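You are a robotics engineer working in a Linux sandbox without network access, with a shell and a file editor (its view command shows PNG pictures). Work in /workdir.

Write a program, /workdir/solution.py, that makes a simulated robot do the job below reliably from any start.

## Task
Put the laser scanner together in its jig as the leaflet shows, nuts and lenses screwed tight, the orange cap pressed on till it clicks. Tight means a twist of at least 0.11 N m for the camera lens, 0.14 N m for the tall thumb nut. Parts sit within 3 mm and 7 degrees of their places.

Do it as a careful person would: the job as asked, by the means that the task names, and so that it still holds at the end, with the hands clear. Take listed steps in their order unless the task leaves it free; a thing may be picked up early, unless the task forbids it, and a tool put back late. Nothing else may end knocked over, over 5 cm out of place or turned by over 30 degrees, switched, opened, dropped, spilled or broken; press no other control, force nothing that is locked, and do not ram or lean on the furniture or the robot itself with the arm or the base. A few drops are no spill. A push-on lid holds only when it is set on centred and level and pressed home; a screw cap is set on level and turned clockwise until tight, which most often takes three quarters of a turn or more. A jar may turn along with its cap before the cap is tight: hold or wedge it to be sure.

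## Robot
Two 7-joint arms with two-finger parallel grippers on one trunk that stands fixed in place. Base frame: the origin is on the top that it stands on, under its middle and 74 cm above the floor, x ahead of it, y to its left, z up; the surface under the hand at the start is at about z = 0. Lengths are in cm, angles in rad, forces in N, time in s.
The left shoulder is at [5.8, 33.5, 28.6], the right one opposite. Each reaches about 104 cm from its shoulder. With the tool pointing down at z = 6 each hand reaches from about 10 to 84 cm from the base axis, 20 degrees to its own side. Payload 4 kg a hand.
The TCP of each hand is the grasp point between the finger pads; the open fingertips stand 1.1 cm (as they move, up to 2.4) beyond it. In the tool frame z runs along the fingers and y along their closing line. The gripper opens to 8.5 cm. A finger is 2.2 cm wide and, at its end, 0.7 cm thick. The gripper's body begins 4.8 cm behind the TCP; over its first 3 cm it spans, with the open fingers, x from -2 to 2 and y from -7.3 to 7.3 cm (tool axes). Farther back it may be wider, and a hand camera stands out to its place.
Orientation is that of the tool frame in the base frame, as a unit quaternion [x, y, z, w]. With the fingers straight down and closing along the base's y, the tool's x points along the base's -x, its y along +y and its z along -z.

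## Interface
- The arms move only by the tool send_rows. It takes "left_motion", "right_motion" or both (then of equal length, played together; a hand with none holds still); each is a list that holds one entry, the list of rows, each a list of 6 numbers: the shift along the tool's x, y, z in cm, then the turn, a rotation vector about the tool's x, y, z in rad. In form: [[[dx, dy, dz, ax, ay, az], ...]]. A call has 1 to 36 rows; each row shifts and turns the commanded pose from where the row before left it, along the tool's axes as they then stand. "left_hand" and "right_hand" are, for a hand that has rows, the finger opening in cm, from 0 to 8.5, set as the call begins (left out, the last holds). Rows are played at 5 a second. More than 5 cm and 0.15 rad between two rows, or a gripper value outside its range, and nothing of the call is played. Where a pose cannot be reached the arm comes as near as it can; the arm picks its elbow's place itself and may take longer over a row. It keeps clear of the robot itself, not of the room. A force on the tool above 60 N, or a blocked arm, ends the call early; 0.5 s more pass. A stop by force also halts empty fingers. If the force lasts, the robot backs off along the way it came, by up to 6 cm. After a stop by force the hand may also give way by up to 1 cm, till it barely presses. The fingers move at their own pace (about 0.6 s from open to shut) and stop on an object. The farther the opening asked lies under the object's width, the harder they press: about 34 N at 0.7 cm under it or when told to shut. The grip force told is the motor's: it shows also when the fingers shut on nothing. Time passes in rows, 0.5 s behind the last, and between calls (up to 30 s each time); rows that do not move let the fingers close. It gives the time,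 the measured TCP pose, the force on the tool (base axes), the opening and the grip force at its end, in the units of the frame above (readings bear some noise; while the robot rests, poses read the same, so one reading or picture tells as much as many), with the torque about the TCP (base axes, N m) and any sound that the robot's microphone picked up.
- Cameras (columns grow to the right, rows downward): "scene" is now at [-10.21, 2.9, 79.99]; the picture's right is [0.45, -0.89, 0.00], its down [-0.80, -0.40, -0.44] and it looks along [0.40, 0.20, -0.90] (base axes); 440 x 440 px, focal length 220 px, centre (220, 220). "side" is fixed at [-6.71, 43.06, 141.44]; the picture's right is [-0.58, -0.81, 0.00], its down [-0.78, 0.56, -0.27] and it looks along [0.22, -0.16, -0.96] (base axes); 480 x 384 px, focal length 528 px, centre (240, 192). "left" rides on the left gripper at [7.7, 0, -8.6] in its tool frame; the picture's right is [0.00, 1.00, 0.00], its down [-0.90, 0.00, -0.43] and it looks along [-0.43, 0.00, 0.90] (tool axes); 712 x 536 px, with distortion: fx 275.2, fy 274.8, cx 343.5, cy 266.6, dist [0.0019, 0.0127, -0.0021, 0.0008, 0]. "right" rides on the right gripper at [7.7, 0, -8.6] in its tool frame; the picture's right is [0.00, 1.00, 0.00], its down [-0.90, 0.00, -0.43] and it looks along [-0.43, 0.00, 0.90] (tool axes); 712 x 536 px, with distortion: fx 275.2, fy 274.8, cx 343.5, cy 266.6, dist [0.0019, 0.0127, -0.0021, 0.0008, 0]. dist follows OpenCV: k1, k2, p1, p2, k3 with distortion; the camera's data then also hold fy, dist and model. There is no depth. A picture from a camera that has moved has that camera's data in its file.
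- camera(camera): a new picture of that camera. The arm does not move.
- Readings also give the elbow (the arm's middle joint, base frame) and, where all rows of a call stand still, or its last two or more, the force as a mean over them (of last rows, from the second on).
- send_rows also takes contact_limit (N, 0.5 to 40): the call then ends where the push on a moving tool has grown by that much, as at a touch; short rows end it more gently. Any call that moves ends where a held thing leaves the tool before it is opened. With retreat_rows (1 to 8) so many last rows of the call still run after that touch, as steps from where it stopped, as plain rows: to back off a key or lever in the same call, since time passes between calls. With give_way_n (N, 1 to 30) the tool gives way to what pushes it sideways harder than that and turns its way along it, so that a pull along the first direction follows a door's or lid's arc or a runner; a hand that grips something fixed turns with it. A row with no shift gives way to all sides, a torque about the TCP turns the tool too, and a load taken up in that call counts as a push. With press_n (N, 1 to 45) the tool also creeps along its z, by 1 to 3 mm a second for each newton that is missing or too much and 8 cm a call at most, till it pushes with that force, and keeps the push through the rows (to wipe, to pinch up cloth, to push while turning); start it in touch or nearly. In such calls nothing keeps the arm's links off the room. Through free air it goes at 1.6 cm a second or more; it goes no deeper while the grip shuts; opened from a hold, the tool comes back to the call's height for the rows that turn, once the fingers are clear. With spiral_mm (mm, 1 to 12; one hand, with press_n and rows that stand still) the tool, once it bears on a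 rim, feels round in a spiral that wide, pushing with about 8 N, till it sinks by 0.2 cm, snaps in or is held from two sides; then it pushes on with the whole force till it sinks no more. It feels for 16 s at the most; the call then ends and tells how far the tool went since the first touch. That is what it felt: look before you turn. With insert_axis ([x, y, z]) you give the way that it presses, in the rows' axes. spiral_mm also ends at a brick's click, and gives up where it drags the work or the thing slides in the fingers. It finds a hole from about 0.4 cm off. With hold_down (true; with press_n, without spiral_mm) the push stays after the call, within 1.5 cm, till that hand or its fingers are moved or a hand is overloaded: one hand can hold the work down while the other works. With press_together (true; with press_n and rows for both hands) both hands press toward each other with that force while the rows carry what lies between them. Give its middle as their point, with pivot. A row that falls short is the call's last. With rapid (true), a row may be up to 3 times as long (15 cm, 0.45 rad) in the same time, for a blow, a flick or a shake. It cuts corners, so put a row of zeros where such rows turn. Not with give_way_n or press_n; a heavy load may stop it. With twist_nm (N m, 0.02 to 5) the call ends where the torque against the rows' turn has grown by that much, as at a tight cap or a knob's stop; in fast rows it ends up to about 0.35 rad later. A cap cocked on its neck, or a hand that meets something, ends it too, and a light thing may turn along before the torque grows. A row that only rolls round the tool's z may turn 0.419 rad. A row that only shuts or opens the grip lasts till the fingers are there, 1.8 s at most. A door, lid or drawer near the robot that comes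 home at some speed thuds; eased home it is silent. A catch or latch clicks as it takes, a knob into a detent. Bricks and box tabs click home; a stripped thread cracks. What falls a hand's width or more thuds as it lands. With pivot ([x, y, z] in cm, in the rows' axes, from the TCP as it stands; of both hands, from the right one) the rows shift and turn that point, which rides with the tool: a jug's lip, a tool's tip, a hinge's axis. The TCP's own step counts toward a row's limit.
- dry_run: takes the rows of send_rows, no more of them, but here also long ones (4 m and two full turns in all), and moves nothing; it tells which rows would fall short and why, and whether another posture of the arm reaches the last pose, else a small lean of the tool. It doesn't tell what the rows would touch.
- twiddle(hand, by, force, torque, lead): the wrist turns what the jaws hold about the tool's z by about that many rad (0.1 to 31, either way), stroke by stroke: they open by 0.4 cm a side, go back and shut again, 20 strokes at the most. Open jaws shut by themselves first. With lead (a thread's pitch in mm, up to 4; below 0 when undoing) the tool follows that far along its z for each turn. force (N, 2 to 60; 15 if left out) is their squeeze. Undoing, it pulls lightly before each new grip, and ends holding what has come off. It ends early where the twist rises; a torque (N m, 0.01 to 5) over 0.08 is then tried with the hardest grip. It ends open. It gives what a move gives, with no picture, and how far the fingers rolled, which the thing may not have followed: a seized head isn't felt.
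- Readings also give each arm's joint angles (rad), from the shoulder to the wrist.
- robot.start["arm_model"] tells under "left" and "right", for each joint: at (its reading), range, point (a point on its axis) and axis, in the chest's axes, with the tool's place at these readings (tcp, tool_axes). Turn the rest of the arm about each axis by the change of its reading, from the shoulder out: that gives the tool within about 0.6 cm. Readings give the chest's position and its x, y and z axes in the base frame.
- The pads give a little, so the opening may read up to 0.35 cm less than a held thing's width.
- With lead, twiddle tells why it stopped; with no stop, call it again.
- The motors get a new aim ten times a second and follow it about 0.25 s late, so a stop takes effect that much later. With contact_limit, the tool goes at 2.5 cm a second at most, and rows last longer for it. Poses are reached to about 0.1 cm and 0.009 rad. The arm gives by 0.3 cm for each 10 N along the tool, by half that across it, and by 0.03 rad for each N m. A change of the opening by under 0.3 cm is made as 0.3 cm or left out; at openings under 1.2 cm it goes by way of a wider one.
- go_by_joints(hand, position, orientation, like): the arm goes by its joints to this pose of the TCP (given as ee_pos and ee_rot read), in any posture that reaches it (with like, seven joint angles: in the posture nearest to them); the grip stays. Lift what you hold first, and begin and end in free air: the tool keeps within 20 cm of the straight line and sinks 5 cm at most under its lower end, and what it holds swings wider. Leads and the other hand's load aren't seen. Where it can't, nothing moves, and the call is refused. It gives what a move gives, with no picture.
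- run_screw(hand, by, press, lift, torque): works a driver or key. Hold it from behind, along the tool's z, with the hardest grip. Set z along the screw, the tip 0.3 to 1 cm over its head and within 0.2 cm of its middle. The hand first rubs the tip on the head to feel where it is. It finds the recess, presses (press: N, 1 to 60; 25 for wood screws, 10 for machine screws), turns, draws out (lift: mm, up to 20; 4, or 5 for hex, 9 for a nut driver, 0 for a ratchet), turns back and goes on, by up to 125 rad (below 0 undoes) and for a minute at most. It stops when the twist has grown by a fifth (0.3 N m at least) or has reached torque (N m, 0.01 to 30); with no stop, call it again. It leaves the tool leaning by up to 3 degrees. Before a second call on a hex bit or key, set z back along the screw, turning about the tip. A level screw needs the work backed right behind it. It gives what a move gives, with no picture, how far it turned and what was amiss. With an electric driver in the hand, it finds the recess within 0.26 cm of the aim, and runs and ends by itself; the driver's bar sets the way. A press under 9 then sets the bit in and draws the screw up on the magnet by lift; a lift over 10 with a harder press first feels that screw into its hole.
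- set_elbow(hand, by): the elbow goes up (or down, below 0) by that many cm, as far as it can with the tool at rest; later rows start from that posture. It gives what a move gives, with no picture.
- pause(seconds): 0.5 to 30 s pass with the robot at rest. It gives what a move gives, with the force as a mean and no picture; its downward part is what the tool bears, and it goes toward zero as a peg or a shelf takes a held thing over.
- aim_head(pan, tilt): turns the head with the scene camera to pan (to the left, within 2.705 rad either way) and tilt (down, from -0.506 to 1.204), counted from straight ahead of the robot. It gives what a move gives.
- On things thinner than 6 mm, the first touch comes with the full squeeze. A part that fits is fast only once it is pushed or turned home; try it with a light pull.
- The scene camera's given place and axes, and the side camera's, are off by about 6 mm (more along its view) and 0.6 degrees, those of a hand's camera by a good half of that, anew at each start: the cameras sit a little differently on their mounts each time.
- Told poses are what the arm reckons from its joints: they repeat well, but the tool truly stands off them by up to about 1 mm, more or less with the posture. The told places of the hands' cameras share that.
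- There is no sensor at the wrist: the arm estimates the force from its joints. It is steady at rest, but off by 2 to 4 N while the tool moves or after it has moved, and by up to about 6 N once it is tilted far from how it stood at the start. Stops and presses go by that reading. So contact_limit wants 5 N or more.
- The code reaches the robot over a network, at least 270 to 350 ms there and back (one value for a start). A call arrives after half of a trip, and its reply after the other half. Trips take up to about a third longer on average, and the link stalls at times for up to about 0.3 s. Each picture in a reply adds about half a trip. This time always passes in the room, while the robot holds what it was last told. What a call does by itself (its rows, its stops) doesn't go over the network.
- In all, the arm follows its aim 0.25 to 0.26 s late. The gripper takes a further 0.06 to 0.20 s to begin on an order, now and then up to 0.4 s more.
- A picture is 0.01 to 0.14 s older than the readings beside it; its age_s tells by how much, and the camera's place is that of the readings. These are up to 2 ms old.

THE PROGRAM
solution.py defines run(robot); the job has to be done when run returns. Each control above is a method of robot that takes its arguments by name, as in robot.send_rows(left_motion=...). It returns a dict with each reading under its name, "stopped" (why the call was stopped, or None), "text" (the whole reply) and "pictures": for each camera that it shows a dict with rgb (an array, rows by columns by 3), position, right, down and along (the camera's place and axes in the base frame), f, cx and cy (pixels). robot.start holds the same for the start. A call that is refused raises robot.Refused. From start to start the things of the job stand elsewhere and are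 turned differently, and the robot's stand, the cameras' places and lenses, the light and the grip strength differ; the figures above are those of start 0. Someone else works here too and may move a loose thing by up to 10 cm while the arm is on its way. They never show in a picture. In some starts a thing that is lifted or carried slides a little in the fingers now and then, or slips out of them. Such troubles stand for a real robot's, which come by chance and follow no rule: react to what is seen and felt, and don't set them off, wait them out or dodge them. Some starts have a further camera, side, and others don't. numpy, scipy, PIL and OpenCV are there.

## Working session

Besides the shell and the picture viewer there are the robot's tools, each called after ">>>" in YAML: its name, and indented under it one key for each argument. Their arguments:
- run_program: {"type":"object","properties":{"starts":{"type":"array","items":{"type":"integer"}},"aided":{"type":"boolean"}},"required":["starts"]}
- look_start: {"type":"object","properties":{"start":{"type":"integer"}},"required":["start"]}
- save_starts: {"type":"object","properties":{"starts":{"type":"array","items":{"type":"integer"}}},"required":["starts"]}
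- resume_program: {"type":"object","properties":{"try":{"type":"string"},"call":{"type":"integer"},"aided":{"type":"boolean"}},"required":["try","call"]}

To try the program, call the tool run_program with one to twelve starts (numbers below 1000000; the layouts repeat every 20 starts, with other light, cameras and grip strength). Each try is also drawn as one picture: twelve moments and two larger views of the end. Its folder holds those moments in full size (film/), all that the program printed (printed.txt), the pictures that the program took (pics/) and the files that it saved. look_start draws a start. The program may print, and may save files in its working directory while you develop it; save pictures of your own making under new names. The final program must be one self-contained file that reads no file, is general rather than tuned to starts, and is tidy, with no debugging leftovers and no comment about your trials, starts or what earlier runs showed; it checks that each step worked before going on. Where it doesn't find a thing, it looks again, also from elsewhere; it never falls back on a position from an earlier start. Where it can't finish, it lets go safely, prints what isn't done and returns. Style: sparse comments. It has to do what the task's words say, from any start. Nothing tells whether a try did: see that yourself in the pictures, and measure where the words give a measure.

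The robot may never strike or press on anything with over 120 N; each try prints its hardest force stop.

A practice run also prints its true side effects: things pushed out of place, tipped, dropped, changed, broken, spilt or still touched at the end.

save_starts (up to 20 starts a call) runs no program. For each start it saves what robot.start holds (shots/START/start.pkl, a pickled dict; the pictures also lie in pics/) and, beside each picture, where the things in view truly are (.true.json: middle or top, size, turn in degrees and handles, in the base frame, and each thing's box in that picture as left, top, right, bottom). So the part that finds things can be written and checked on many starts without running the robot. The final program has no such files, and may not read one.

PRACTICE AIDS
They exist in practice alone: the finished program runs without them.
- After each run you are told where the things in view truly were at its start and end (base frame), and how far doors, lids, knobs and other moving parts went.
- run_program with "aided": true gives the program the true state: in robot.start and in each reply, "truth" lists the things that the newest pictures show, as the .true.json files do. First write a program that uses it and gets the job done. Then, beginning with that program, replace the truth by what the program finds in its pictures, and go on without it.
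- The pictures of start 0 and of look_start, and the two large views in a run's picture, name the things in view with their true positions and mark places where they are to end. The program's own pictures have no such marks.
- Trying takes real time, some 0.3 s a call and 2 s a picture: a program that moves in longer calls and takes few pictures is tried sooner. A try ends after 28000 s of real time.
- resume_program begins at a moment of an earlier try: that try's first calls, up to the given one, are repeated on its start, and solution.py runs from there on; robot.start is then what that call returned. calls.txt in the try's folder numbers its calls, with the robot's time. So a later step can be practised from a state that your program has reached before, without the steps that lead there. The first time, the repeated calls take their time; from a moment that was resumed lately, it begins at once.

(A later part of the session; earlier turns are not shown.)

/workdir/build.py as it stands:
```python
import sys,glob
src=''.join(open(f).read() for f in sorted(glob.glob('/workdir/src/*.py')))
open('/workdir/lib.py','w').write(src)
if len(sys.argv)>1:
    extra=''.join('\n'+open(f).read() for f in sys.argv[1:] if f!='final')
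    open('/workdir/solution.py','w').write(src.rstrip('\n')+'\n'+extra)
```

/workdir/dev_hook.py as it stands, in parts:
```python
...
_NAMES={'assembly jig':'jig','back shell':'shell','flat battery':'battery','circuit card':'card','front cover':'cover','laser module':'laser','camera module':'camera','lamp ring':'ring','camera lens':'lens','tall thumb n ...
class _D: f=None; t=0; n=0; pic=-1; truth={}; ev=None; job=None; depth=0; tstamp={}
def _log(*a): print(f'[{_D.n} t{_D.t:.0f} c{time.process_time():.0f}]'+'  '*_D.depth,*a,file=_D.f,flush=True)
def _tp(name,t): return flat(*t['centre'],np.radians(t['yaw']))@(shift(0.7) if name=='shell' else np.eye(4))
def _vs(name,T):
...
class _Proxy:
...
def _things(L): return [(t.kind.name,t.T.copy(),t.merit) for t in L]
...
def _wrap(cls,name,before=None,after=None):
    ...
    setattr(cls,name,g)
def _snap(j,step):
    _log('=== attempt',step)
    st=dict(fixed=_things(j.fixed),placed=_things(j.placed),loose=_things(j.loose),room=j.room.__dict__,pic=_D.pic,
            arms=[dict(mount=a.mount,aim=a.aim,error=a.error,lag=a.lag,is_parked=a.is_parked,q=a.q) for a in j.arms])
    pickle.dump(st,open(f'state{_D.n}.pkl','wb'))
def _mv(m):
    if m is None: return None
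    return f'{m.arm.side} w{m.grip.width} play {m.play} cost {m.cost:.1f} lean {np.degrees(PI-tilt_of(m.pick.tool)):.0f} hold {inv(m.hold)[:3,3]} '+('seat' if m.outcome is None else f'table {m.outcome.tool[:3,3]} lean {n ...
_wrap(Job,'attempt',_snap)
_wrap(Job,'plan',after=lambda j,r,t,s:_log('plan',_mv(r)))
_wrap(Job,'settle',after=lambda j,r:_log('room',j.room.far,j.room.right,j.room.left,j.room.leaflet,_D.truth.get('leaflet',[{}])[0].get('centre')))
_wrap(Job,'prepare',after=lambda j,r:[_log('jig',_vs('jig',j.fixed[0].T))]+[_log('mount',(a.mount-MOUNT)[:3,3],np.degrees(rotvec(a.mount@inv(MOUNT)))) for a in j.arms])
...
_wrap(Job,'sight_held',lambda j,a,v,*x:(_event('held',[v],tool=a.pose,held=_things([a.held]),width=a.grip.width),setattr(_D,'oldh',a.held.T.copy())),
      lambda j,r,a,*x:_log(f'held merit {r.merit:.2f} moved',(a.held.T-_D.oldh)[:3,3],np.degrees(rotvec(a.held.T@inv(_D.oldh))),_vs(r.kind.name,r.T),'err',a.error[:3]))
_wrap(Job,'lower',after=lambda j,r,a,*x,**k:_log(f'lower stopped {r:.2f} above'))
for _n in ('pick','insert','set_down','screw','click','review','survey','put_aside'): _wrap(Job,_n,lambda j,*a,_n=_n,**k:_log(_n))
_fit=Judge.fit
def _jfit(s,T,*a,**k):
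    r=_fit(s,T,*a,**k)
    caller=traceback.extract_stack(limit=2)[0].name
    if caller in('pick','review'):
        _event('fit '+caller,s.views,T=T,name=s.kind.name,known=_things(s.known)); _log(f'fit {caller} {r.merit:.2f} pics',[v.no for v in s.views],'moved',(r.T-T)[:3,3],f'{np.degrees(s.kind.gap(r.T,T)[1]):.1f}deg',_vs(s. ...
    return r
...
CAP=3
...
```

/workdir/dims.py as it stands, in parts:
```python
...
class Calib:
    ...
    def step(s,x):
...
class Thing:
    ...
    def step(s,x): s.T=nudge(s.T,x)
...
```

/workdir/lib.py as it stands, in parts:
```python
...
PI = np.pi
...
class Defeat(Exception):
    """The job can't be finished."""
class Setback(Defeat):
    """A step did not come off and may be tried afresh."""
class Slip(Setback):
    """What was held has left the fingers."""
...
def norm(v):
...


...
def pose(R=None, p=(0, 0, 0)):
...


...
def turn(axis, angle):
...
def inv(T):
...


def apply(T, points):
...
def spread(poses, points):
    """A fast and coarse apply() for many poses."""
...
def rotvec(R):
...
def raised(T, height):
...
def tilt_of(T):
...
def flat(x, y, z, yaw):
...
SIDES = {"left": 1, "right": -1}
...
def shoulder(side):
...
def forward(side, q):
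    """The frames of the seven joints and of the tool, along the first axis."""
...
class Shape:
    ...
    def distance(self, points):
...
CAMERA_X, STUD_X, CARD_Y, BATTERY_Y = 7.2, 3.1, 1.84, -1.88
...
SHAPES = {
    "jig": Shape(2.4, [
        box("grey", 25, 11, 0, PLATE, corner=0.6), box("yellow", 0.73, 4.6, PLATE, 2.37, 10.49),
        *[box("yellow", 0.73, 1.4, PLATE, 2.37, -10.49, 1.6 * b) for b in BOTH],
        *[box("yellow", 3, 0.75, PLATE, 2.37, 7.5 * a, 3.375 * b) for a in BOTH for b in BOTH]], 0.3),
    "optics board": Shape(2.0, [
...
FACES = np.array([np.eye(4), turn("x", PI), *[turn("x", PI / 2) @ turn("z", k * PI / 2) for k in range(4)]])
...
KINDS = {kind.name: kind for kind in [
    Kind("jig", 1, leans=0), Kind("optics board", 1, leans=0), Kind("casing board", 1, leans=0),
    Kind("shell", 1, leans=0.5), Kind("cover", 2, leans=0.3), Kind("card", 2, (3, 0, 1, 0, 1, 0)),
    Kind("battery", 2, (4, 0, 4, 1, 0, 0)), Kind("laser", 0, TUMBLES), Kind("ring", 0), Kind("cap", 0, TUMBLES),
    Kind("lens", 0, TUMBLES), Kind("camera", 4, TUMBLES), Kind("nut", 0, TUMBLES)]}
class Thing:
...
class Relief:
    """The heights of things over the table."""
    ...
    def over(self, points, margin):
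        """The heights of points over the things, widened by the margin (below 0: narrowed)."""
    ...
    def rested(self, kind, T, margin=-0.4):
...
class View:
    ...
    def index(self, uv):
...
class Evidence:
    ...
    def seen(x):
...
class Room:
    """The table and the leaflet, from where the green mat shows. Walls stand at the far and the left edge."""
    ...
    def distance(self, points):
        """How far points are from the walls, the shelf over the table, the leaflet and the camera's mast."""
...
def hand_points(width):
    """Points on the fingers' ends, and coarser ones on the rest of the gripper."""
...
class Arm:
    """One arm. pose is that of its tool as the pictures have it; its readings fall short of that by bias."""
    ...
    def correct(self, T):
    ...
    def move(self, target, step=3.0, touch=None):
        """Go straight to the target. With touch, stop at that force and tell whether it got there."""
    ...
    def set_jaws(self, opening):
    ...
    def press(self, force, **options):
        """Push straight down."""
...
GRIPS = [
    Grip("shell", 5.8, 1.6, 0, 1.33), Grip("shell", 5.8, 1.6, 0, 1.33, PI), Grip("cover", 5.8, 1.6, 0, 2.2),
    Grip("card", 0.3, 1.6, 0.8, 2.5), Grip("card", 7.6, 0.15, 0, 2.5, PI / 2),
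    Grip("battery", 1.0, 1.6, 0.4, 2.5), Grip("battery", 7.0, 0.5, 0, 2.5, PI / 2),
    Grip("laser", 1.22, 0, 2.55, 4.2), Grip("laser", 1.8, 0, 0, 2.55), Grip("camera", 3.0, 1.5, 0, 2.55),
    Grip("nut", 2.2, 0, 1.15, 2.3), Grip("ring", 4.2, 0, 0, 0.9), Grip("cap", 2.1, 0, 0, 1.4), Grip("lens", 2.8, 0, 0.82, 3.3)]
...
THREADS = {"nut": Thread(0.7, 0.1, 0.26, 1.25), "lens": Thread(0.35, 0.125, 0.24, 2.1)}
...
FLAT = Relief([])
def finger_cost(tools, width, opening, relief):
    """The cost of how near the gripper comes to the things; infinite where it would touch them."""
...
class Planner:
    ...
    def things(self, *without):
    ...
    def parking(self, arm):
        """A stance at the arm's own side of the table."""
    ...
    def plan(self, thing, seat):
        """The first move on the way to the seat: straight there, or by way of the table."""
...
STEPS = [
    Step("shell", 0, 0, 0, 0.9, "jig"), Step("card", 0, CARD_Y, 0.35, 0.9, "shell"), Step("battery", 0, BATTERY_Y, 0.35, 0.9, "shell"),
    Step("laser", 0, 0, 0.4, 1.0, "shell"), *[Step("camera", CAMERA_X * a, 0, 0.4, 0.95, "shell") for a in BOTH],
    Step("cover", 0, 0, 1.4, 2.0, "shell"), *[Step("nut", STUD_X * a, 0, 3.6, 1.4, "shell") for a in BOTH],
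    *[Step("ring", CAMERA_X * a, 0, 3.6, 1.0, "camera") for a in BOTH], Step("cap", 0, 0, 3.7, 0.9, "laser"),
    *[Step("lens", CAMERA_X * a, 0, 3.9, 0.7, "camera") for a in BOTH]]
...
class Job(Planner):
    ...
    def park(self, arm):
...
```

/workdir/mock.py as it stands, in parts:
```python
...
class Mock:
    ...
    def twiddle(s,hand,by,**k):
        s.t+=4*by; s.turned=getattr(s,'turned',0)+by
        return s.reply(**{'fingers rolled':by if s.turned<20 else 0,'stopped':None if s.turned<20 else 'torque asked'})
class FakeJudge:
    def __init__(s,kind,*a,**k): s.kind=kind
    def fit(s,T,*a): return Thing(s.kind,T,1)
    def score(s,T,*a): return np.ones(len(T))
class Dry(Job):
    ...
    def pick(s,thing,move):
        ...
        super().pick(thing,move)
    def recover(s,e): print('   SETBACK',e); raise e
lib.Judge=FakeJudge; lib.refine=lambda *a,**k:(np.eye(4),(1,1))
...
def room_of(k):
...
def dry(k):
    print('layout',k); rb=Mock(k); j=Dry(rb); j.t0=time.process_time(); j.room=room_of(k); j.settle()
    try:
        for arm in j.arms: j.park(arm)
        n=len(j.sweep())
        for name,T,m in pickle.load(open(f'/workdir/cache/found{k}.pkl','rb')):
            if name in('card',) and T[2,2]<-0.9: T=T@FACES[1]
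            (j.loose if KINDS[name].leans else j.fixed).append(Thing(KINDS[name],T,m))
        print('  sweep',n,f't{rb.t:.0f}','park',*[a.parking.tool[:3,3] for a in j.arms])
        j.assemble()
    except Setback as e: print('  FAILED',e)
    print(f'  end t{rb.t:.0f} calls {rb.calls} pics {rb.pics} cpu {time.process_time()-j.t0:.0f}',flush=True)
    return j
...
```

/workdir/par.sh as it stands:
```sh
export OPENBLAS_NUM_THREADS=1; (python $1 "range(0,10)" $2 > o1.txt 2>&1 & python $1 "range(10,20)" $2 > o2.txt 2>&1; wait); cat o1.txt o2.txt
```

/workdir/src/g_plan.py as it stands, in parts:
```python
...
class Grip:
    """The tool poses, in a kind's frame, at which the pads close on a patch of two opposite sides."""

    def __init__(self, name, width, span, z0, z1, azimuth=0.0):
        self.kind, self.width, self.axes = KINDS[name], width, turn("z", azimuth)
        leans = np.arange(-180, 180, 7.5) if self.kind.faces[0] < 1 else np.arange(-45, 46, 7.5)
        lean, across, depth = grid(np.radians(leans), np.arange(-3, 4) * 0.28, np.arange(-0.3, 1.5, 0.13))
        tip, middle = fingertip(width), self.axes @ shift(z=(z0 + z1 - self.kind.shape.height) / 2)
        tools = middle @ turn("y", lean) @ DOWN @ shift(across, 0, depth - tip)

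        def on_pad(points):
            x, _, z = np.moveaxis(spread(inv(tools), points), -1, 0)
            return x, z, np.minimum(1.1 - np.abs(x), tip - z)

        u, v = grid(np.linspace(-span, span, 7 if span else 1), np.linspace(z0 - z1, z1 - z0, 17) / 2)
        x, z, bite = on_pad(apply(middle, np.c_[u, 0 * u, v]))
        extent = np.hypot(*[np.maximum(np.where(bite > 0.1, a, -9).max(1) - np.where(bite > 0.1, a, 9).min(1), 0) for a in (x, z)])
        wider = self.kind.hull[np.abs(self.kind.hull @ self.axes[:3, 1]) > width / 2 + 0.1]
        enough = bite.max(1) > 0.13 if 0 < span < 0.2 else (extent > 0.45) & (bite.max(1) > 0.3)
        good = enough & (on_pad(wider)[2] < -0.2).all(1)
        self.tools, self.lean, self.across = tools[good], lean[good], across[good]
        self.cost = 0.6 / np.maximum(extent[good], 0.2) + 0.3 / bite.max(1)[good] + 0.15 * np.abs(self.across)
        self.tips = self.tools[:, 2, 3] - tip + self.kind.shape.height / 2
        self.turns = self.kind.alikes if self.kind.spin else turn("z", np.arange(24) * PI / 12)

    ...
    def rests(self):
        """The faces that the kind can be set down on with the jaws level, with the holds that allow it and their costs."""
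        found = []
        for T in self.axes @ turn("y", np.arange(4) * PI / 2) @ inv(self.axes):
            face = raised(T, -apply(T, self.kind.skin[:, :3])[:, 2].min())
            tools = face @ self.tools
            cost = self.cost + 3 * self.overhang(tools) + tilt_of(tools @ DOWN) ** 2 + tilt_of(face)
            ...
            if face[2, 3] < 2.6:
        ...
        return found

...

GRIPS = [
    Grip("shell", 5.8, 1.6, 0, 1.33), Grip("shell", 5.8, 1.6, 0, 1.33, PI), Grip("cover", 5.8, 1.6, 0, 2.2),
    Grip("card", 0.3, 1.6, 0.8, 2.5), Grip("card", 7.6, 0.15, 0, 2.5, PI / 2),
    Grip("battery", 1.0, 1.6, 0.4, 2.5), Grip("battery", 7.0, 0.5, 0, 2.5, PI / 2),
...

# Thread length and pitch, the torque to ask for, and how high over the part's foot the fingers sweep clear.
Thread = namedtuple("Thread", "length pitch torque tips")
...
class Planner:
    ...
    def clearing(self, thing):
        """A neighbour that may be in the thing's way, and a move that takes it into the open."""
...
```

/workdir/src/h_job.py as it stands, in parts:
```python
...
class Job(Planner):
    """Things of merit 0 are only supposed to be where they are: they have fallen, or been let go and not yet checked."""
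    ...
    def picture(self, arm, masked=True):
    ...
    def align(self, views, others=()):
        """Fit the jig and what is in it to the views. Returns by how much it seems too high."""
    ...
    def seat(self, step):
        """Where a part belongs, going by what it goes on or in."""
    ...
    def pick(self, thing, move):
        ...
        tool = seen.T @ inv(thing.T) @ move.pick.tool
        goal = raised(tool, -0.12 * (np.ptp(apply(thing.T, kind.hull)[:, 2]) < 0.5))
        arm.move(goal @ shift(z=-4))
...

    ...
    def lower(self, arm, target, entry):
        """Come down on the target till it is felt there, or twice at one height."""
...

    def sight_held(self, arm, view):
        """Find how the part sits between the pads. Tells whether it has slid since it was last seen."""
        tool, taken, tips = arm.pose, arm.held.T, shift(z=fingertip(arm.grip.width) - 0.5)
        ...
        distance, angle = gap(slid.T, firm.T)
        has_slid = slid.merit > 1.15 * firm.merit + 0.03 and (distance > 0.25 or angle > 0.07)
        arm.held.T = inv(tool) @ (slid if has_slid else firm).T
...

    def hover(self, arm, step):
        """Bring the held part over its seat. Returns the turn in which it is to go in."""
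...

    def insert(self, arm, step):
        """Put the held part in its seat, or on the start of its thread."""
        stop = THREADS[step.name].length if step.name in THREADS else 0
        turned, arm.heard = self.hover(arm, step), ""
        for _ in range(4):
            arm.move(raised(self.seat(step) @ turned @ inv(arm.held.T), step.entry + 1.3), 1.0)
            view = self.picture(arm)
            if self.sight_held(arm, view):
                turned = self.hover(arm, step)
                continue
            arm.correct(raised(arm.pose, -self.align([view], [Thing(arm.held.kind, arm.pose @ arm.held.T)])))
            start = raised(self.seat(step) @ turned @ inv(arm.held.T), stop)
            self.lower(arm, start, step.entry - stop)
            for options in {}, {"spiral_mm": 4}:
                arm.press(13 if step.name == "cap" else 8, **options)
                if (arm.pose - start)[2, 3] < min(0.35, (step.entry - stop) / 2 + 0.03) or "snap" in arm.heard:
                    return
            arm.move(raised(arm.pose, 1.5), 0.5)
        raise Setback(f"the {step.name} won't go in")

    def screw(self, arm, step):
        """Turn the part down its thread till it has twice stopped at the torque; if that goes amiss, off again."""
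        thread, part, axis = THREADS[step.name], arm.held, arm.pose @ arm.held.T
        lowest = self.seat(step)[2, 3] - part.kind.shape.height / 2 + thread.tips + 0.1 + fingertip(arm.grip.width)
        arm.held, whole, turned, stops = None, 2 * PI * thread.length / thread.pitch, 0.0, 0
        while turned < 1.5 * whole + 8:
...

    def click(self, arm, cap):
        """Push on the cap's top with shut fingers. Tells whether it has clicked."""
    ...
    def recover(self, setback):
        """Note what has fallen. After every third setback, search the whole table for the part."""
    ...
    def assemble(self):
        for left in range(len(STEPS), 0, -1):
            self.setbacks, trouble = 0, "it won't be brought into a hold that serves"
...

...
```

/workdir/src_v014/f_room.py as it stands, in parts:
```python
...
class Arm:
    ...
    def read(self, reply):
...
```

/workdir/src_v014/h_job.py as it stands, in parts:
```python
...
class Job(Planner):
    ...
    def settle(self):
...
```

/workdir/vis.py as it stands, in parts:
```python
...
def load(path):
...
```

```bash
cd /workdir && python - <<'E'
p='src/h_job.py'; s=open(p).read()
def rep(a,b):
    global s
    assert s.count(a)==1,a
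    s=s.replace(a,b)
rep('''    def sight_held(self, arm, view):
        """Find how the part sits between the pads. Tells whether it has slid since it was last seen."""''','''    def sight_held(self, arm, view, doubt):
        """Find how the part sits between the pads. Tells whether, beyond that doubt, it has slid."""''')
rep("slid.merit > 1.15 * firm.merit + 0.03 and","slid.merit > (1 + doubt) * firm.merit + 0.03 and")
i=s.index("    def insert(self"); j=s.index("    def screw(self")
s=s[:i]+'''    def insert(self, arm, step):
        """Put the held part in its seat, or on the start of its thread.

        If it stays too high but is twice caught from both sides, it has slid unseen and is in all the same.
        """
        stop = THREADS[step.name].length if step.name in THREADS else 0
        turned, arm.heard, caught = self.hover(arm, step), "", 0
        for tries in range(5):
            arm.move(raised(self.seat(step) @ turned @ inv(arm.held.T), step.entry + 1.3), 1.0)
            view = self.picture(arm)
            if self.sight_held(arm, view, 0.1 if tries else 0.35):
                turned = self.hover(arm, step)
                continue
            arm.correct(raised(arm.pose, -self.align([view], [Thing(arm.held.kind, arm.pose @ arm.held.T)])))
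            start = raised(self.seat(step) @ turned @ inv(arm.held.T), stop)
            self.lower(arm, start, step.entry - stop)
            for options in {}, {"spiral_mm": 4}:
                arm.press(13 if step.name == "cap" else 8, **options)
                caught += "two sides" in arm.stopped
                if (arm.pose - start)[2, 3] < min(0.35, (step.entry - stop) / 2 + 0.03) or "snap" in arm.heard or caught > 1:
                    return
            arm.move(raised(arm.pose, 1.5), 0.5)
        raise Setback(f"the {step.name} won't go in")

'''+s[j:]
open(p,'w').write(s)

p='dev_hook.py'; s=open(p).read()
i=s.index("def _snap(j,step):"); j=s.index("def _mv(m)")
s=s[:i]+'''def _snap(j,step):
    _log('=== attempt',step.name,len(j.placed))
    st=dict(fixed=_things(j.fixed),placed=_things(j.placed),loose=_things(j.loose),room=j.room.__dict__,pic=_D.pic,
            arms=[dict(mount=a.mount,pose=a.pose,bias=a.bias,is_parked=a.is_parked,q=a.q) for a in j.arms])
    pickle.dump(st,open(f'state{_D.n}.pkl','wb'))
'''+s[j:]
rep("_wrap(Job,'attempt',_snap)","_wrap(Job,'carry',_snap)")
rep("_wrap(Job,'settle',after=lambda j,r:","_wrap(Job,'furnish',after=lambda j,r,v:")
rep("""_log(f'held merit {r.merit:.2f} moved',(a.held.T-_D.oldh)[:3,3],np.degrees(rotvec(a.held.T@inv(_D.oldh))),_vs(r.kind.name,r.T),'err',a.error[:3]))""",
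"""_log('held','SLID' if r else '','moved',(a.held.T-_D.oldh)[:3,3],np.degrees(rotvec(a.held.T@inv(_D.oldh))).round(0),_vs(a.held.kind.name,a.pose@a.held.T)))""")
rep("""_wrap(Job,'lower',after=lambda j,r,a,*x,**k:_log(f'lower stopped {r:.2f} above'))""","""_wrap(Job,'lower',after=lambda j,r,a,t,*x,**k:_log(f'lower stopped {(a.pose-t)[2,3]:.2f} above'))
_wrap(Job,'clearing',after=lambda j,r,*x:_log('clearing',r[0].kind.name,_mv(r[1])))
_wrap(Job,'review',after=lambda j,r,a,p:_log('verdict',r,'' if r==any(norm((_tp(p.kind.name,t)-p.T)[:3,3])<0.45 for t in _D.now.get(p.kind.name,[])) or not _D.now else '!!! REVIEW WRONG'))""")
rep("'click','review','survey'","'click','survey'")
rep("if caller in('pick','review'):","if caller=='<listcomp>': caller=traceback.extract_stack(limit=3)[0].name\n    if caller in('pick','review'):")
rep("depth=0;","depth=0; now={}; armed=None; dropped=set(); fake=False;")
i=s.index("CAP=3"); 
s=s[:i]+'''CAP=5
_START=int(os.getcwd().rsplit('start',1)[1]) if 'start' in os.getcwd() else 0
CHAOS=100<=_START<1000
_rec=Job.recover
def _recover(j,e):
    _rec(j,e)
    if j.setbacks>=CAP: raise Defeat('DEV CAP '+str(e))
Job.recover=_recover
_sv=Job.survey
def _survey(j):
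    _D.tstamp['s']=_D.tstamp.get('s',0)+1
    if _D.tstamp['s']>6: raise Defeat('DEV too many surveys')
    _sv(j)
Job.survey=_survey
if CHAOS:
    _cr=np.random.default_rng(_START)
    def _drop(a):
        _log('CHAOS drop',a.held.kind.name,_D.armed,(a.pose@a.held.T)[:3,3]); _D.armed=None
        h,a.held=a.held,None; a.set_jaws(min(a.grip.width+1.0,8.5)); a.robot.pause(seconds=1); a.held=h
        raise Slip(f'the {h.kind.name} slipped out')
    def _arm_chaos(j,r,thing,move):
        k=len(j.placed)
        if k not in _D.dropped and move.outcome is None:
            _D.dropped.add(k)
            if _cr.random()<(0.9 if thing.kind.name=='card' else 0.4): _D.armed=str(_cr.choice(['lift','early','way','hover'],p=[0.15,0.45,0.3,0.1]))
        if _D.armed=='lift': _drop(move.arm)
    _wrap(Job,'pick',after=_arm_chaos)
    _sw=Arm.swing
    def _swing(a,q,T):
        if a.held and _D.armed in('early','way'):
            q=a.q+(q-a.q)*(_cr.uniform(0.03,0.3) if _D.armed=='early' else _cr.uniform(0.3,0.95)); _sw(a,q,forward(a.side,q)[7]); _drop(a)
        _sw(a,q,T)
    Arm.swing=_swing
    _wrap(Job,'hover',after=lambda j,r,a,s:_drop(a) if _D.armed else None)
    _tw=Arm.twiddle
    def _twiddle(a,by,*x):
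        r=_tw(a,by,*x)
        if by<0: _D.fake=True
        return r*0.2 if _START%4==0 and not _D.fake and a.grip.kind.name==('lens' if _START%8 else 'nut') else r
    Arm.twiddle=_twiddle
RESUME=None
_run=run
def run(robot):
    _D.f=open('log.txt','w'); _D.ev=open('events.pkl','wb')
    if 'left_ee_pos' not in robot.start: robot.start=robot.pause(seconds=0.5)
    if RESUME:
        st=pickle.load(open(RESUME,'rb'))
        def prep(j):
            for k in('fixed','placed','loose'): setattr(j,k,[Thing(KINDS[n],T,m) for n,T,m in st[k]])
            j.room=Room.__new__(Room); j.room.__dict__.update(st['room'])
            for a,d in zip(j.arms,st['arms']): a.mount[:]=d['mount']; a.is_parked=d['is_parked']; a.parking=j.parking(a)
        Job.prepare=prep
    try: _run(_Proxy(robot))
    except BaseException: _log(traceback.format_exc()); raise
    finally:
        import resource
        _log('END placed',len(_D.job.placed),'rss',resource.getrusage(resource.RUSAGE_SELF).ru_maxrss//1024)
'''
open(p,'w').write(s)

p='mock.py'; s=open(p).read()
rep("def fit(s,T,*a): return Thing(s.kind,T,1)","def fit(s,T,*a): return Thing(s.kind,T,1)")
rep("j.room=room_of(k); j.settle()","j.room=room_of(k)\n    for a in j.arms: a.parking=j.parking(a)")
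rep("'stopped':None if s.turned<20 else 'torque asked'","'stopped':None if s.turned<30 else 'torque asked'")
rep("by if s.turned<20 else 0","by if s.turned<30 else 0")
rep("    def recover(s,e)","    def click(s,*a): return True\n    def recover(s,e)")
rep("except Setback as e: print('  FAILED',e)","except Defeat as e: print('  FAILED',e)")
open(p,'w').write(s)
E
sed -i 's/^        for left in range(len(STEPS), 0, -1):/        for left in range(len(self.missing()), 0, -1):/' src/h_job.py
python build.py dev_hook.py && python -c "import solution" && time bash par.sh mock.py > o.txt; grep -E "FAILED|SETBACK|LIMIT|NO VIEW|Error|Trace" o.txt; grep -c "end t" o.txt; grep -E "layout|battery" o.txt | cut -c1-170 | grep -B1 battery
```

```text
   SETBACK there is no free way for the left arm
  FAILED there is no free way for the left arm
20
layout 1
  battery  tilt 90 at [11.63 56.96  0.5 ] left w7.0 play 1.4 cost 4.4 lean 38 -> table [24.08 74.16  2.19] lean 52 tilt 0 t210 cpu3
layout 2
  battery  tilt 90 at [16.13 49.05  0.5 ] left w7.0 play 1.4 cost 10.1 lean 45 -> table [27.73 70.09  2.21] lean 45 tilt 0 t233 cpu3
--
layout 6
  battery  tilt 91 at [20.21 44.99  0.23] left w7.0 play 1.4 cost 6.1 lean 29 -> table [39.54 60.49  2.44] lean 30 tilt 90 t225 cpu3
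  battery  tilt 90 at [39.15 60.74  0.5 ] left w7.0 play 1.4 cost 7.5 lean 38 -> table [39.81 58.99  2.19] lean 52 tilt 0 t259 cpu4
--
layout 10
  battery  tilt 90 at [16.13 34.89  0.5 ] left w7.0 play 1.4 cost 8.2 lean 30 -> table [36.71 -4.85  2.21] lean 60 tilt 0 t229 cpu4
layout 11
  battery  tilt 0 at [18.4  40.7   2.03] right w7.0 play 1.4 cost 5.7 lean 15 -> seat t211 cpu3
layout 12
  battery  tilt 90 at [17.22 64.18  0.5 ] left w7.0 play 1.4 cost 4.4 lean 38 -> table [27.68 77.29  2.19] lean 52 tilt 0 t209 cpu3
--
layout 16
  battery  tilt 90 at [15.16 45.98  0.5 ] left w7.0 play 1.4 cost 5.4 lean 22 -> table [32.83 65.21  2.35] lean 22 tilt 90 t235 cpu4
  battery  tilt 90 at [32.95 65.13  0.5 ] left w7.0 play 1.4 cost 7.4 lean 37 -> table [36.14 62.7   2.19] lean 52 tilt 0 t267 cpu5
real	2m32.091s
user	4m45.712s
sys	0m3.884s
```

```bash
cd /workdir && grep -B8 -A2 "SETBACK" o.txt | cut -c1-200; grep -E "layout|cost ([6-9]|[0-9][0-9])" o.txt | cut -c1-150 | grep -B1 cost | grep -v "^--"
```

```text
  end t1878 calls 396 pics 118 cpu 16
layout 3
  sweep 9 t68 park [14. 56. 22.] [ 14. -68.  22.]
  lens     tilt 90 at [ 21.35 -37.29   1.4 ] right w2.8 play 1.4 cost 4.6 lean 47 -> table [42.69  5.06  3.09] lean 45 tilt 0 t1520 cpu11
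  end t1833 calls 380 pics 110 cpu 12
layout 4
  sweep 9 t66 park [14. 68. 22.] [ 14. -68.  22.]
  cap      tilt 86 at [45.92 -9.71  0.94] left w2.1 play 1.4 cost 5.6 lean 26 -> table [35.45 73.06  2.34] lean 60 tilt 0 t1146 cpu10
   SETBACK there is no free way for the left arm
  FAILED there is no free way for the left arm
  end t1158 calls 278 pics 95 cpu 12
layout 2
  battery  tilt 90 at [16.13 49.05  0.5 ] left w7.0 play 1.4 cost 10.1 lean 45 -> table [27.73 70.09  2.21] lean 45 tilt 0 t233 cpu3
layout 6
  battery  tilt 91 at [20.21 44.99  0.23] left w7.0 play 1.4 cost 6.1 lean 29 -> table [39.54 60.49  2.44] lean 30 tilt 90 t225 cpu3
  battery  tilt 90 at [39.15 60.74  0.5 ] left w7.0 play 1.4 cost 7.5 lean 38 -> table [39.81 58.99  2.19] lean 52 tilt 0 t259 cpu4
layout 9
  nut      tilt 180 at [ 36.13 -21.32   1.16] right w2.2 play 1.4 cost 7.6 lean 30 -> table [ 45.44 -26.37   2.25] lean 60 tilt 90 t533 cpu9
layout 10
  battery  tilt 90 at [16.13 34.89  0.5 ] left w7.0 play 1.4 cost 8.2 lean 30 -> table [36.71 -4.85  2.21] lean 60 tilt 0 t229 cpu4
layout 11
  cap      tilt 180 at [ 28.42 -41.9    0.71] right w2.1 play 1.4 cost 6.1 lean 30 -> table [ 43.39 -47.68   2.27] lean 60 tilt 90 t1217 cpu12
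layout 13
  nut      tilt 180 at [  8.44 -12.24   1.16] left w2.2 play 1.4 cost 7.3 lean 30 -> table [23.5  16.66  2.25] lean 60 tilt 90 t765 cpu9
layout 14
  nut      tilt 176 at [47.19 -4.2   1.02] right w2.2 play 0.8 cost 6.3 lean 4 -> table [41.54 -0.43  2.76] lean 0 tilt 180 t783 cpu8
  nut      tilt 180 at [41.28 -0.53  1.16] left w2.2 play 1.4 cost 7.3 lean 30 -> table [29.69 -2.6   2.25] lean 60 tilt 90 t848 cpu9
layout 16
  battery  tilt 90 at [32.95 65.13  0.5 ] left w7.0 play 1.4 cost 7.4 lean 37 -> table [36.14 62.7   2.19] lean 52 tilt 0 t267 cpu5
```

```bash
cd /workdir && cat > t33.py <<'E'
from mock import *
rng=np.random.default_rng(0)
from collections import Counter
C=Counter()
for k in eval(sys.argv[1]):
    rb=Mock(k); j=Dry(rb); j.room=room_of(k)
    for a in j.arms: a.parking=j.parking(a)
    for arm in j.arms: j.park(arm)
    for name,T,m in pickle.load(open(f'/workdir/cache/found{k}.pkl','rb')):
        if name in('card',) and T[2,2]<-0.9: T=T@FACES[1]
        (j.loose if KINDS[name].leans else j.fixed).append(Thing(KINDS[name],T,m))
    for step in STEPS[:2]:
        kind=KINDS[step.name]; old=next(t for t in j.loose if t.kind is kind); j.loose.remove(old); seat=j.seat(step)
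        if step.name=='card':
          for rep in range(3):
            relief=Relief(j.things())
            while True:
                u=rng.uniform(0,0.6); p=old.place*(1-u)+seat[:3,3]*u+rng.normal(0,3,3)
                T=relief.rested(kind,(flat(p[0],p[1],0,rng.uniform(-PI,PI))@FACES[2])[None],0.2)[0]
                if np.ptp(relief.over(apply(T,kind.hull)*[1,1,0],0.2))<0.05 and norm((p-shoulder('left'))[:2])>10: break
            th=Thing(kind,T); j.loose.append(th); t=time.process_time(); m=j.plan(th,seat); j.loose.remove(th)
            print(k,T[:3,3],None if m is None else (m.arm.side,m.grip.width,m.play,round(m.cost,1),'lean',round(np.degrees(PI-tilt_of(m.pick.tool))),'seat' if m.outcome is None else round(np.degrees(tilt_of(m.outcome.tool@inv(m.hold))))),f'c{time.process_time()-t:.1f}',flush=True)
        j.placed.append(Thing(kind,seat))
E
time bash par.sh t33.py | sed 's/np.float64//' | cut -c1-100 | awk 'NR%2==0'
```

```text
0 [28.44 39.48  0.16] None c3.9
1 [23.9  38.68  0.16] None c3.7
1 [21.62 37.28  0.16] None c0.1
2 [23.36 40.95  0.94] None c2.8
3 [24.85 23.99  0.16] None c4.6
3 [31.46 23.18  0.16] None c0.1
4 [23.41 33.94  0.16] None c4.5
5 [27.61 32.8   0.16] None c0.1
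5 [28.96 31.83  0.16] None c3.3
6 [24.69 21.38  0.16] None c3.8
7 [20.4  27.69  0.16] None c3.1
7 [22.32 41.2   0.94] None c3.4
8 [25.61 40.28  0.16] None c3.9
9 [31.23 37.04  0.16] None c2.5
9 [32.64 38.38  0.16] None c3.6
10 [29.6  22.71  0.94] None c3.9
11 [29.88 13.06  0.16] None c4.1
11 [21.61 14.71  0.16] None c4.2
12 [22.32 35.18  0.16] None c3.3
13 [25.68 14.34  0.16] None c3.7
13 [22.9  17.47  0.16] None c2.4
14 [27.96 19.96  0.16] None c0.1
15 [26.82 41.17  0.96] None c3.7
15 [29.07 32.18  0.16] None c3.6
16 [24.09 35.4   0.95] None c3.8
17 [31.   19.54  0.16] None c4.2
17 [23.42 17.13  0.16] None c0.2
18 [27.49 20.24  0.16] None c3.4
19 [23.9  14.98  0.16] None c3.4
19 [24.72 19.93  0.16] None c3.4
real	1m42.714s
user	3m22.617s
sys	0m0.501s
```

```bash
cd /workdir && cat > t34.py <<'E'
from lib import *
np.set_printoptions(precision=2,suppress=True,linewidth=170)
g=GRIPS[4]; print(len(g.tools),[len(x.tools) for x in GRIPS])
T=FLAT.rested(g.kind,(flat(30,20,0,0)@FACES[2])[None])[0]
tools=T@g.tools
c=finger_cost(tools,g.width,8.5,FLAT); ok=np.isfinite(c)
print(ok.sum(),np.unique(np.degrees(g.lean[ok]).round(1),return_counts=True))
shut=hand_points(g.width)[0]
low=spread(tools,shut)[...,2].min(-1)
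for l in (45,52.5,60):
    m=np.isclose(np.abs(np.degrees(g.lean)),l)&(tools[:,2,2]<-0.4); print(l,np.sort(low[m])[-8:], spread(tools[m],hand_points(8.5)[1])[...,2].min(-1).max())
E
python t34.py
```

```text
4550 [1270, 1270, 1274, 4704, 4550, 4704, 4646, 685, 3926, 4704, 3404, 862, 3522, 3938]
22 (array([ 45. ,  67.5,  75. ,  82.5,  97.5, 105. , 112.5, 135. ]), array([1, 3, 3, 4, 4, 3, 3, 1]))
45 [-0.21 -0.19 -0.18 -0.1  -0.09 -0.01  0.    0.1 ] 0.6022136
52.5 [-0.2  -0.17 -0.14 -0.1  -0.07 -0.03  0.03  0.07] 2.2427769
60 [-0.16 -0.13 -0.1  -0.08 -0.05  0.01  0.04  0.06] 3.212329
```

```bash
cd /workdir && sed -i 's/Grip("card", 7.6, 0.15, 0, 2.5, PI \/ 2)/Grip("card", 7.6, 0.15, 1.5, 2.5, PI \/ 2)/; s/bite.max(1) > 0.13 if/bite.max(1) > 0.08 if/' src/g_plan.py && sed -i 's/raised(tool, -0.12 \*/raised(tool, -0.15 */' src/h_job.py && python build.py && python t34.py && time bash par.sh t33.py | sed 's/np.float64//' | cut -c1-100 | awk 'NR%2==0'
```

```text
4520 [1270, 1270, 1274, 4704, 4520, 4704, 4646, 685, 3926, 4704, 3404, 862, 3522, 3938]
30 (array([ 45. ,  52.5,  60. ,  67.5,  75. ,  82.5,  90. ,  97.5, 105. , 112.5, 120. , 127.5, 135. , 142.5]), array([1, 1, 1, 2, 3, 3, 7, 3, 3, 2, 1, 1, 1, 1]))
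45 [-0.21 -0.19 -0.18 -0.1  -0.09 -0.01  0.    0.1 ] 0.6022136
52.5 [-0.17 -0.14 -0.1  -0.07 -0.03  0.03  0.07  0.14] 2.3100939
60 [-0.19 -0.16 -0.1  -0.08 -0.05  0.04  0.06  0.18] 3.324912
0 [28.44 39.48  0.16] ('right', 7.6, 1.4, (10.6), 'lean', 45, 0) c0.4
1 [23.9  38.68  0.16] ('right', 7.6, 1.4, (9.7), 'lean', 45, 0) c0.3
1 [21.62 37.28  0.16] None c0.2
2 [23.36 40.95  0.94] ('left', 7.6, 1.4, (10.8), 'lean', 30, 0) c0.3
3 [24.85 23.99  0.16] ('left', 7.6, 1.4, (10.8), 'lean', 30, 0) c0.4
3 [31.46 23.18  0.16] None c0.2
4 [23.41 33.94  0.16] ('left', 7.6, 1.4, (10.8), 'lean', 30, 0) c0.3
5 [27.61 32.8   0.16] ('right', 7.6, 1.4, (9.8), 'lean', 45, 0) c0.3
5 [28.96 31.83  0.16] ('right', 7.6, 1.4, (8.1), 'lean', 8, 90) c0.6
6 [24.69 21.38  0.16] ('right', 7.6, 1.4, (7.6), 'lean', 8, 90) c0.5
7 [20.4  27.69  0.16] ('right', 7.6, 1.4, (8.3), 'lean', 8, 90) c0.6
7 [22.32 41.2   0.94] ('left', 7.6, 1.4, (11.1), 'lean', 30, 0) c0.4
8 [25.61 40.28  0.16] ('left', 7.6, 1.4, (11.2), 'lean', 30, 0) c0.3
9 [31.23 37.04  0.16] None c0.2
9 [32.64 38.38  0.16] ('left', 7.6, 1.4, (10.8), 'lean', 30, 0) c0.3
10 [29.6  22.71  0.94] None c0.2
11 [29.88 13.06  0.16] ('right', 7.6, 1.4, (7.5), 'lean', 0, 90) c0.4
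11 [21.61 14.71  0.16] ('right', 7.6, 1.4, (7.8), 'lean', 0, 90) c0.4
12 [22.32 35.18  0.16] ('right', 7.6, 1.4, (7.7), 'lean', 8, 90) c0.4
13 [25.68 14.34  0.16] ('left', 7.6, 1.4, (10.3), 'lean', 38, 0) c0.4
13 [22.9  17.47  0.16] None c0.2
14 [27.96 19.96  0.16] None c0.1
15 [26.82 41.17  0.96] ('left', 7.6, 1.4, (10.2), 'lean', 38, 0) c0.3
15 [29.07 32.18  0.16] ('right', 7.6, 1.4, (9.4), 'lean', 45, 0) c0.3
16 [24.09 35.4   0.95] ('left', 7.6, 1.4, (11.1), 'lean', 30, 0) c0.3
17 [31.   19.54  0.16] ('left', 7.6, 1.4, (7.4), 'lean', 0, 90) c0.4
17 [23.42 17.13  0.16] None c0.2
18 [27.49 20.24  0.16] ('right', 7.6, 1.4, (7.4), 'lean', 0, 90) c0.4
19 [23.9  14.98  0.16] ('right', 7.6, 1.4, (7.4), 'lean', 0, 90) c0.5
19 [24.72 19.93  0.16] ('right', 7.6, 1.4, (10.8), 'lean', 30, 0) c0.3
real	0m16.787s
user	0m31.603s
sys	0m0.385s
```

```bash
cd /workdir && cat >> t34.py <<'E'
shell=Thing(KINDS['shell'],flat(30,20,1.5+2.5,0)); rel=Relief([shell]); seat=flat(30,20+CARD_Y,1.5+0.35+1.25,0)
sc=np.min([finger_cost(seat@S@g.tools,g.width,8.4,rel) for S in g.turns],0)
for face in (2,4):
  T=FLAT.rested(g.kind,(flat(30,20,0,0)@FACES[face])[None])[0]
  ok=np.isfinite(finger_cost(T@g.tools,g.width,8.5,FLAT))&(np.abs(g.lean)<1.1)
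  for i in np.flatnonzero(ok):
    P=apply(g.tools[i],shut); low=(apply(T,P)[:,2]).argmin()
    print(face,np.degrees(g.lean[i]).round(1),'corner',P[low]+[0,0,1.25],'lowest over foot',(P[:,2].min()+1.25).round(2),'seat cost',sc[i])
E
python t34.py | tail -12
```

```text
4520 [1270, 1270, 1274, 4704, 4520, 4704, 4646, 685, 3926, 4704, 3404, 862, 3522, 3938]
30 (array([ 45. ,  52.5,  60. ,  67.5,  75. ,  82.5,  90. ,  97.5, 105. , 112.5, 120. , 127.5, 135. , 142.5]), array([1, 1, 1, 2, 3, 3, 7, 3, 3, 2, 1, 1, 1, 1]))
45 [-0.21 -0.19 -0.18 -0.1  -0.09 -0.01  0.    0.1 ] 0.6022136
52.5 [-0.17 -0.14 -0.1  -0.07 -0.03  0.03  0.07  0.14] 2.3100939
60 [-0.19 -0.16 -0.1  -0.08 -0.05  0.04  0.06  0.18] 3.324912
2 45.0 corner [ 3.8  -0.06  2.3 ] lowest over foot 0.75 seat cost inf
2 52.5 corner [ 3.8  -0.02  2.31] lowest over foot 0.56 seat cost inf
2 60.0 corner [3.8  0.02 2.31] lowest over foot 0.4 seat cost inf
4 -60.0 corner [-4.52 -0.02  2.31] lowest over foot 0.4 seat cost inf
4 -52.5 corner [-4.52  0.02  2.31] lowest over foot 0.56 seat cost inf
4 -45.0 corner [-4.52  0.06  2.3 ] lowest over foot 0.75 seat cost inf
4 -37.5 corner [-4.52  0.02  2.4 ] lowest over foot 1.06 seat cost 0.3999999910593033
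```

```bash
cd /workdir && python - <<'E'
p='src/g_plan.py'; s=open(p).read()
def rep(a,b):
    global s
    assert s.count(a)==1,a
    s=s.replace(a,b)
rep('''    """The tool poses, in a kind's frame, at which the pads close on a patch of two opposite sides."""

    def __init__(self, name, width, span, z0, z1, azimuth=0.0):
        self.kind, self.width, self.axes = KINDS[name], width, turn("z", azimuth)
''','''    """The tool poses, in a kind's frame, at which the pads close along the y of the axes on two opposite patches."""

    def __init__(self, name, width, span, z0, z1, axes=np.eye(4)):
        self.kind, self.width, self.axes = KINDS[name], width, axes
''')
rep("enough = bite.max(1) > 0.08 if 0 < span < 0.2 else","enough = bite.max(1) > 0.08 if min(2 * span or 1, z1 - z0) < 0.35 else")
rep('''for T in self.axes @ turn("y", np.arange(4) * PI / 2) @ inv(self.axes):''','''for T in turn("y", np.arange(4) * PI / 2) @ inv(self.axes):''')
i=s.index("GRIPS = ["); j=s.index("# Thread length")
s=s[:i]+'''ENDWISE, TOP_TO_FOOT = turn("z", PI / 2), turn("x", PI / 2)
GRIPS = [
    Grip("shell", 5.8, 1.6, 0, 1.33), Grip("shell", 5.8, 1.6, 0, 1.33, turn("z", PI)), Grip("cover", 5.8, 1.6, 0, 2.2),
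    Grip("card", 0.3, 1.6, 0.8, 2.5), Grip("card", 7.6, 0.15, 1.5, 2.5, ENDWISE), Grip("card", 2.5, 1.6, 1.1, 1.4, TOP_TO_FOOT),
    Grip("battery", 1.0, 1.6, 0.4, 2.5), Grip("battery", 7.0, 0.5, 0, 2.5, ENDWISE), Grip("battery", 2.5, 1.6, 0.75, 1.75, TOP_TO_FOOT),
    Grip("laser", 1.22, 0, 2.55, 4.2), Grip("laser", 1.8, 0, 0, 2.55), Grip("camera", 3.0, 1.5, 0, 2.55),
    Grip("nut", 2.2, 0, 1.15, 2.3), Grip("ring", 4.2, 0, 0, 0.9), Grip("cap", 2.1, 0, 0, 1.4), Grip("lens", 2.8, 0, 0.82, 3.3),
    *[Grip(name, height, 0.4, height / 2 - 0.4, height / 2 + 0.4, TOP_TO_FOOT)
      for name in ("laser", "camera", "nut", "cap", "lens") for height in [SHAPES[name].height]]]

'''+s[j:]
open(p,'w').write(s)
E
python build.py; cat > t33.py <<'E'
from mock import *
from collections import Counter
C=Counter(); out=[]
for k in eval(sys.argv[1]):
    rng=np.random.default_rng(k)
    rb=Mock(k); j=Dry(rb); j.room=room_of(k)
    for a in j.arms: a.parking=j.parking(a)
    for arm in j.arms: j.park(arm)
    for name,T,m in pickle.load(open(f'/workdir/cache/found{k}.pkl','rb')):
        if name in('card',) and T[2,2]<-0.9: T=T@FACES[1]
        (j.loose if KINDS[name].leans else j.fixed).append(Thing(KINDS[name],T,m))
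    for step in STEPS:
        kind=KINDS[step.name]; old=next(t for t in j.loose if t.kind is kind); j.loose.remove(old); seat=j.seat(step)
        for rep in range(2 if step.name=='card' else 1):
            relief=Relief(j.things())
            for _ in range(3000):
                u=rng.uniform(0,1)**2; p=old.place*(1-u)+seat[:3,3]*u+rng.normal(0,3,3)
                face=FACES[0] if step.name in('shell','cover','ring') else FACES[2] if step.name in('card','battery','laser') else FACES[rng.choice([0,2,2])]
                T=relief.rested(kind,(flat(p[0],p[1],0,rng.uniform(-PI,PI))@face)[None],0.2)[0]
                if np.ptp(relief.over(apply(T,kind.hull)*[1,1,0],0.2))<0.05 and min(norm((p-shoulder(h))[:2]) for h in SIDES)>10 and j.room.distance(apply(T,kind.hull)).min()>0: break
            else: continue
            th=Thing(kind,T); j.loose.append(th); t=time.process_time(); m=j.plan(th,seat); r='ok'
            if m is None:
                try: o,_=j.clearing(th); r='clear '+o.kind.name
                except Setback: r='NONE'
            C[step.name,r.split()[0]]+=1
            if r!='ok' or time.process_time()-t>8: print(k,step.name,T[:3,3],f'tilt {np.degrees(tilt_of(T)):.0f}',r,'in jig',(inv(j.fixed[0].T)@T)[:2,3],f'room {j.room.distance(T[:3,3]):.0f} c{time.process_time()-t:.1f}',flush=True)
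            j.loose.remove(th)
        j.placed.append(Thing(kind,seat))
print(sorted(C.items()))
E
time bash par.sh t33.py | cut -c1-400
```

```text
4 shell [36.4  36.72  2.5 ] tilt 0 NONE in jig [-15.82   5.44] room 12 c0.1
6 shell [48.95 24.86  2.5 ] tilt 0 NONE in jig [ 4.04 26.3 ] room 4 c0.4
7 card [18.   32.63  0.16] tilt 90 NONE in jig [  1.62 -16.06] room 22 c0.2
[(('battery', 'ok'), 10), (('camera', 'ok'), 20), (('cap', 'ok'), 10), (('card', 'NONE'), 1), (('card', 'ok'), 19), (('cover', 'ok'), 10), (('laser', 'ok'), 10), (('lens', 'ok'), 20), (('nut', 'ok'), 20), (('ring', 'ok'), 20), (('shell', 'NONE'), 2), (('shell', 'ok'), 6)]
[(('battery', 'ok'), 10), (('camera', 'ok'), 20), (('cap', 'ok'), 10), (('card', 'ok'), 20), (('cover', 'ok'), 10), (('laser', 'ok'), 10), (('lens', 'ok'), 20), (('nut', 'ok'), 20), (('ring', 'ok'), 20), (('shell', 'ok'), 9)]
real	0m48.709s
user	1m31.637s
sys	0m0.954s
```

```bash
cd /workdir && python build.py dev_hook.py
```

```text
(no output)
```

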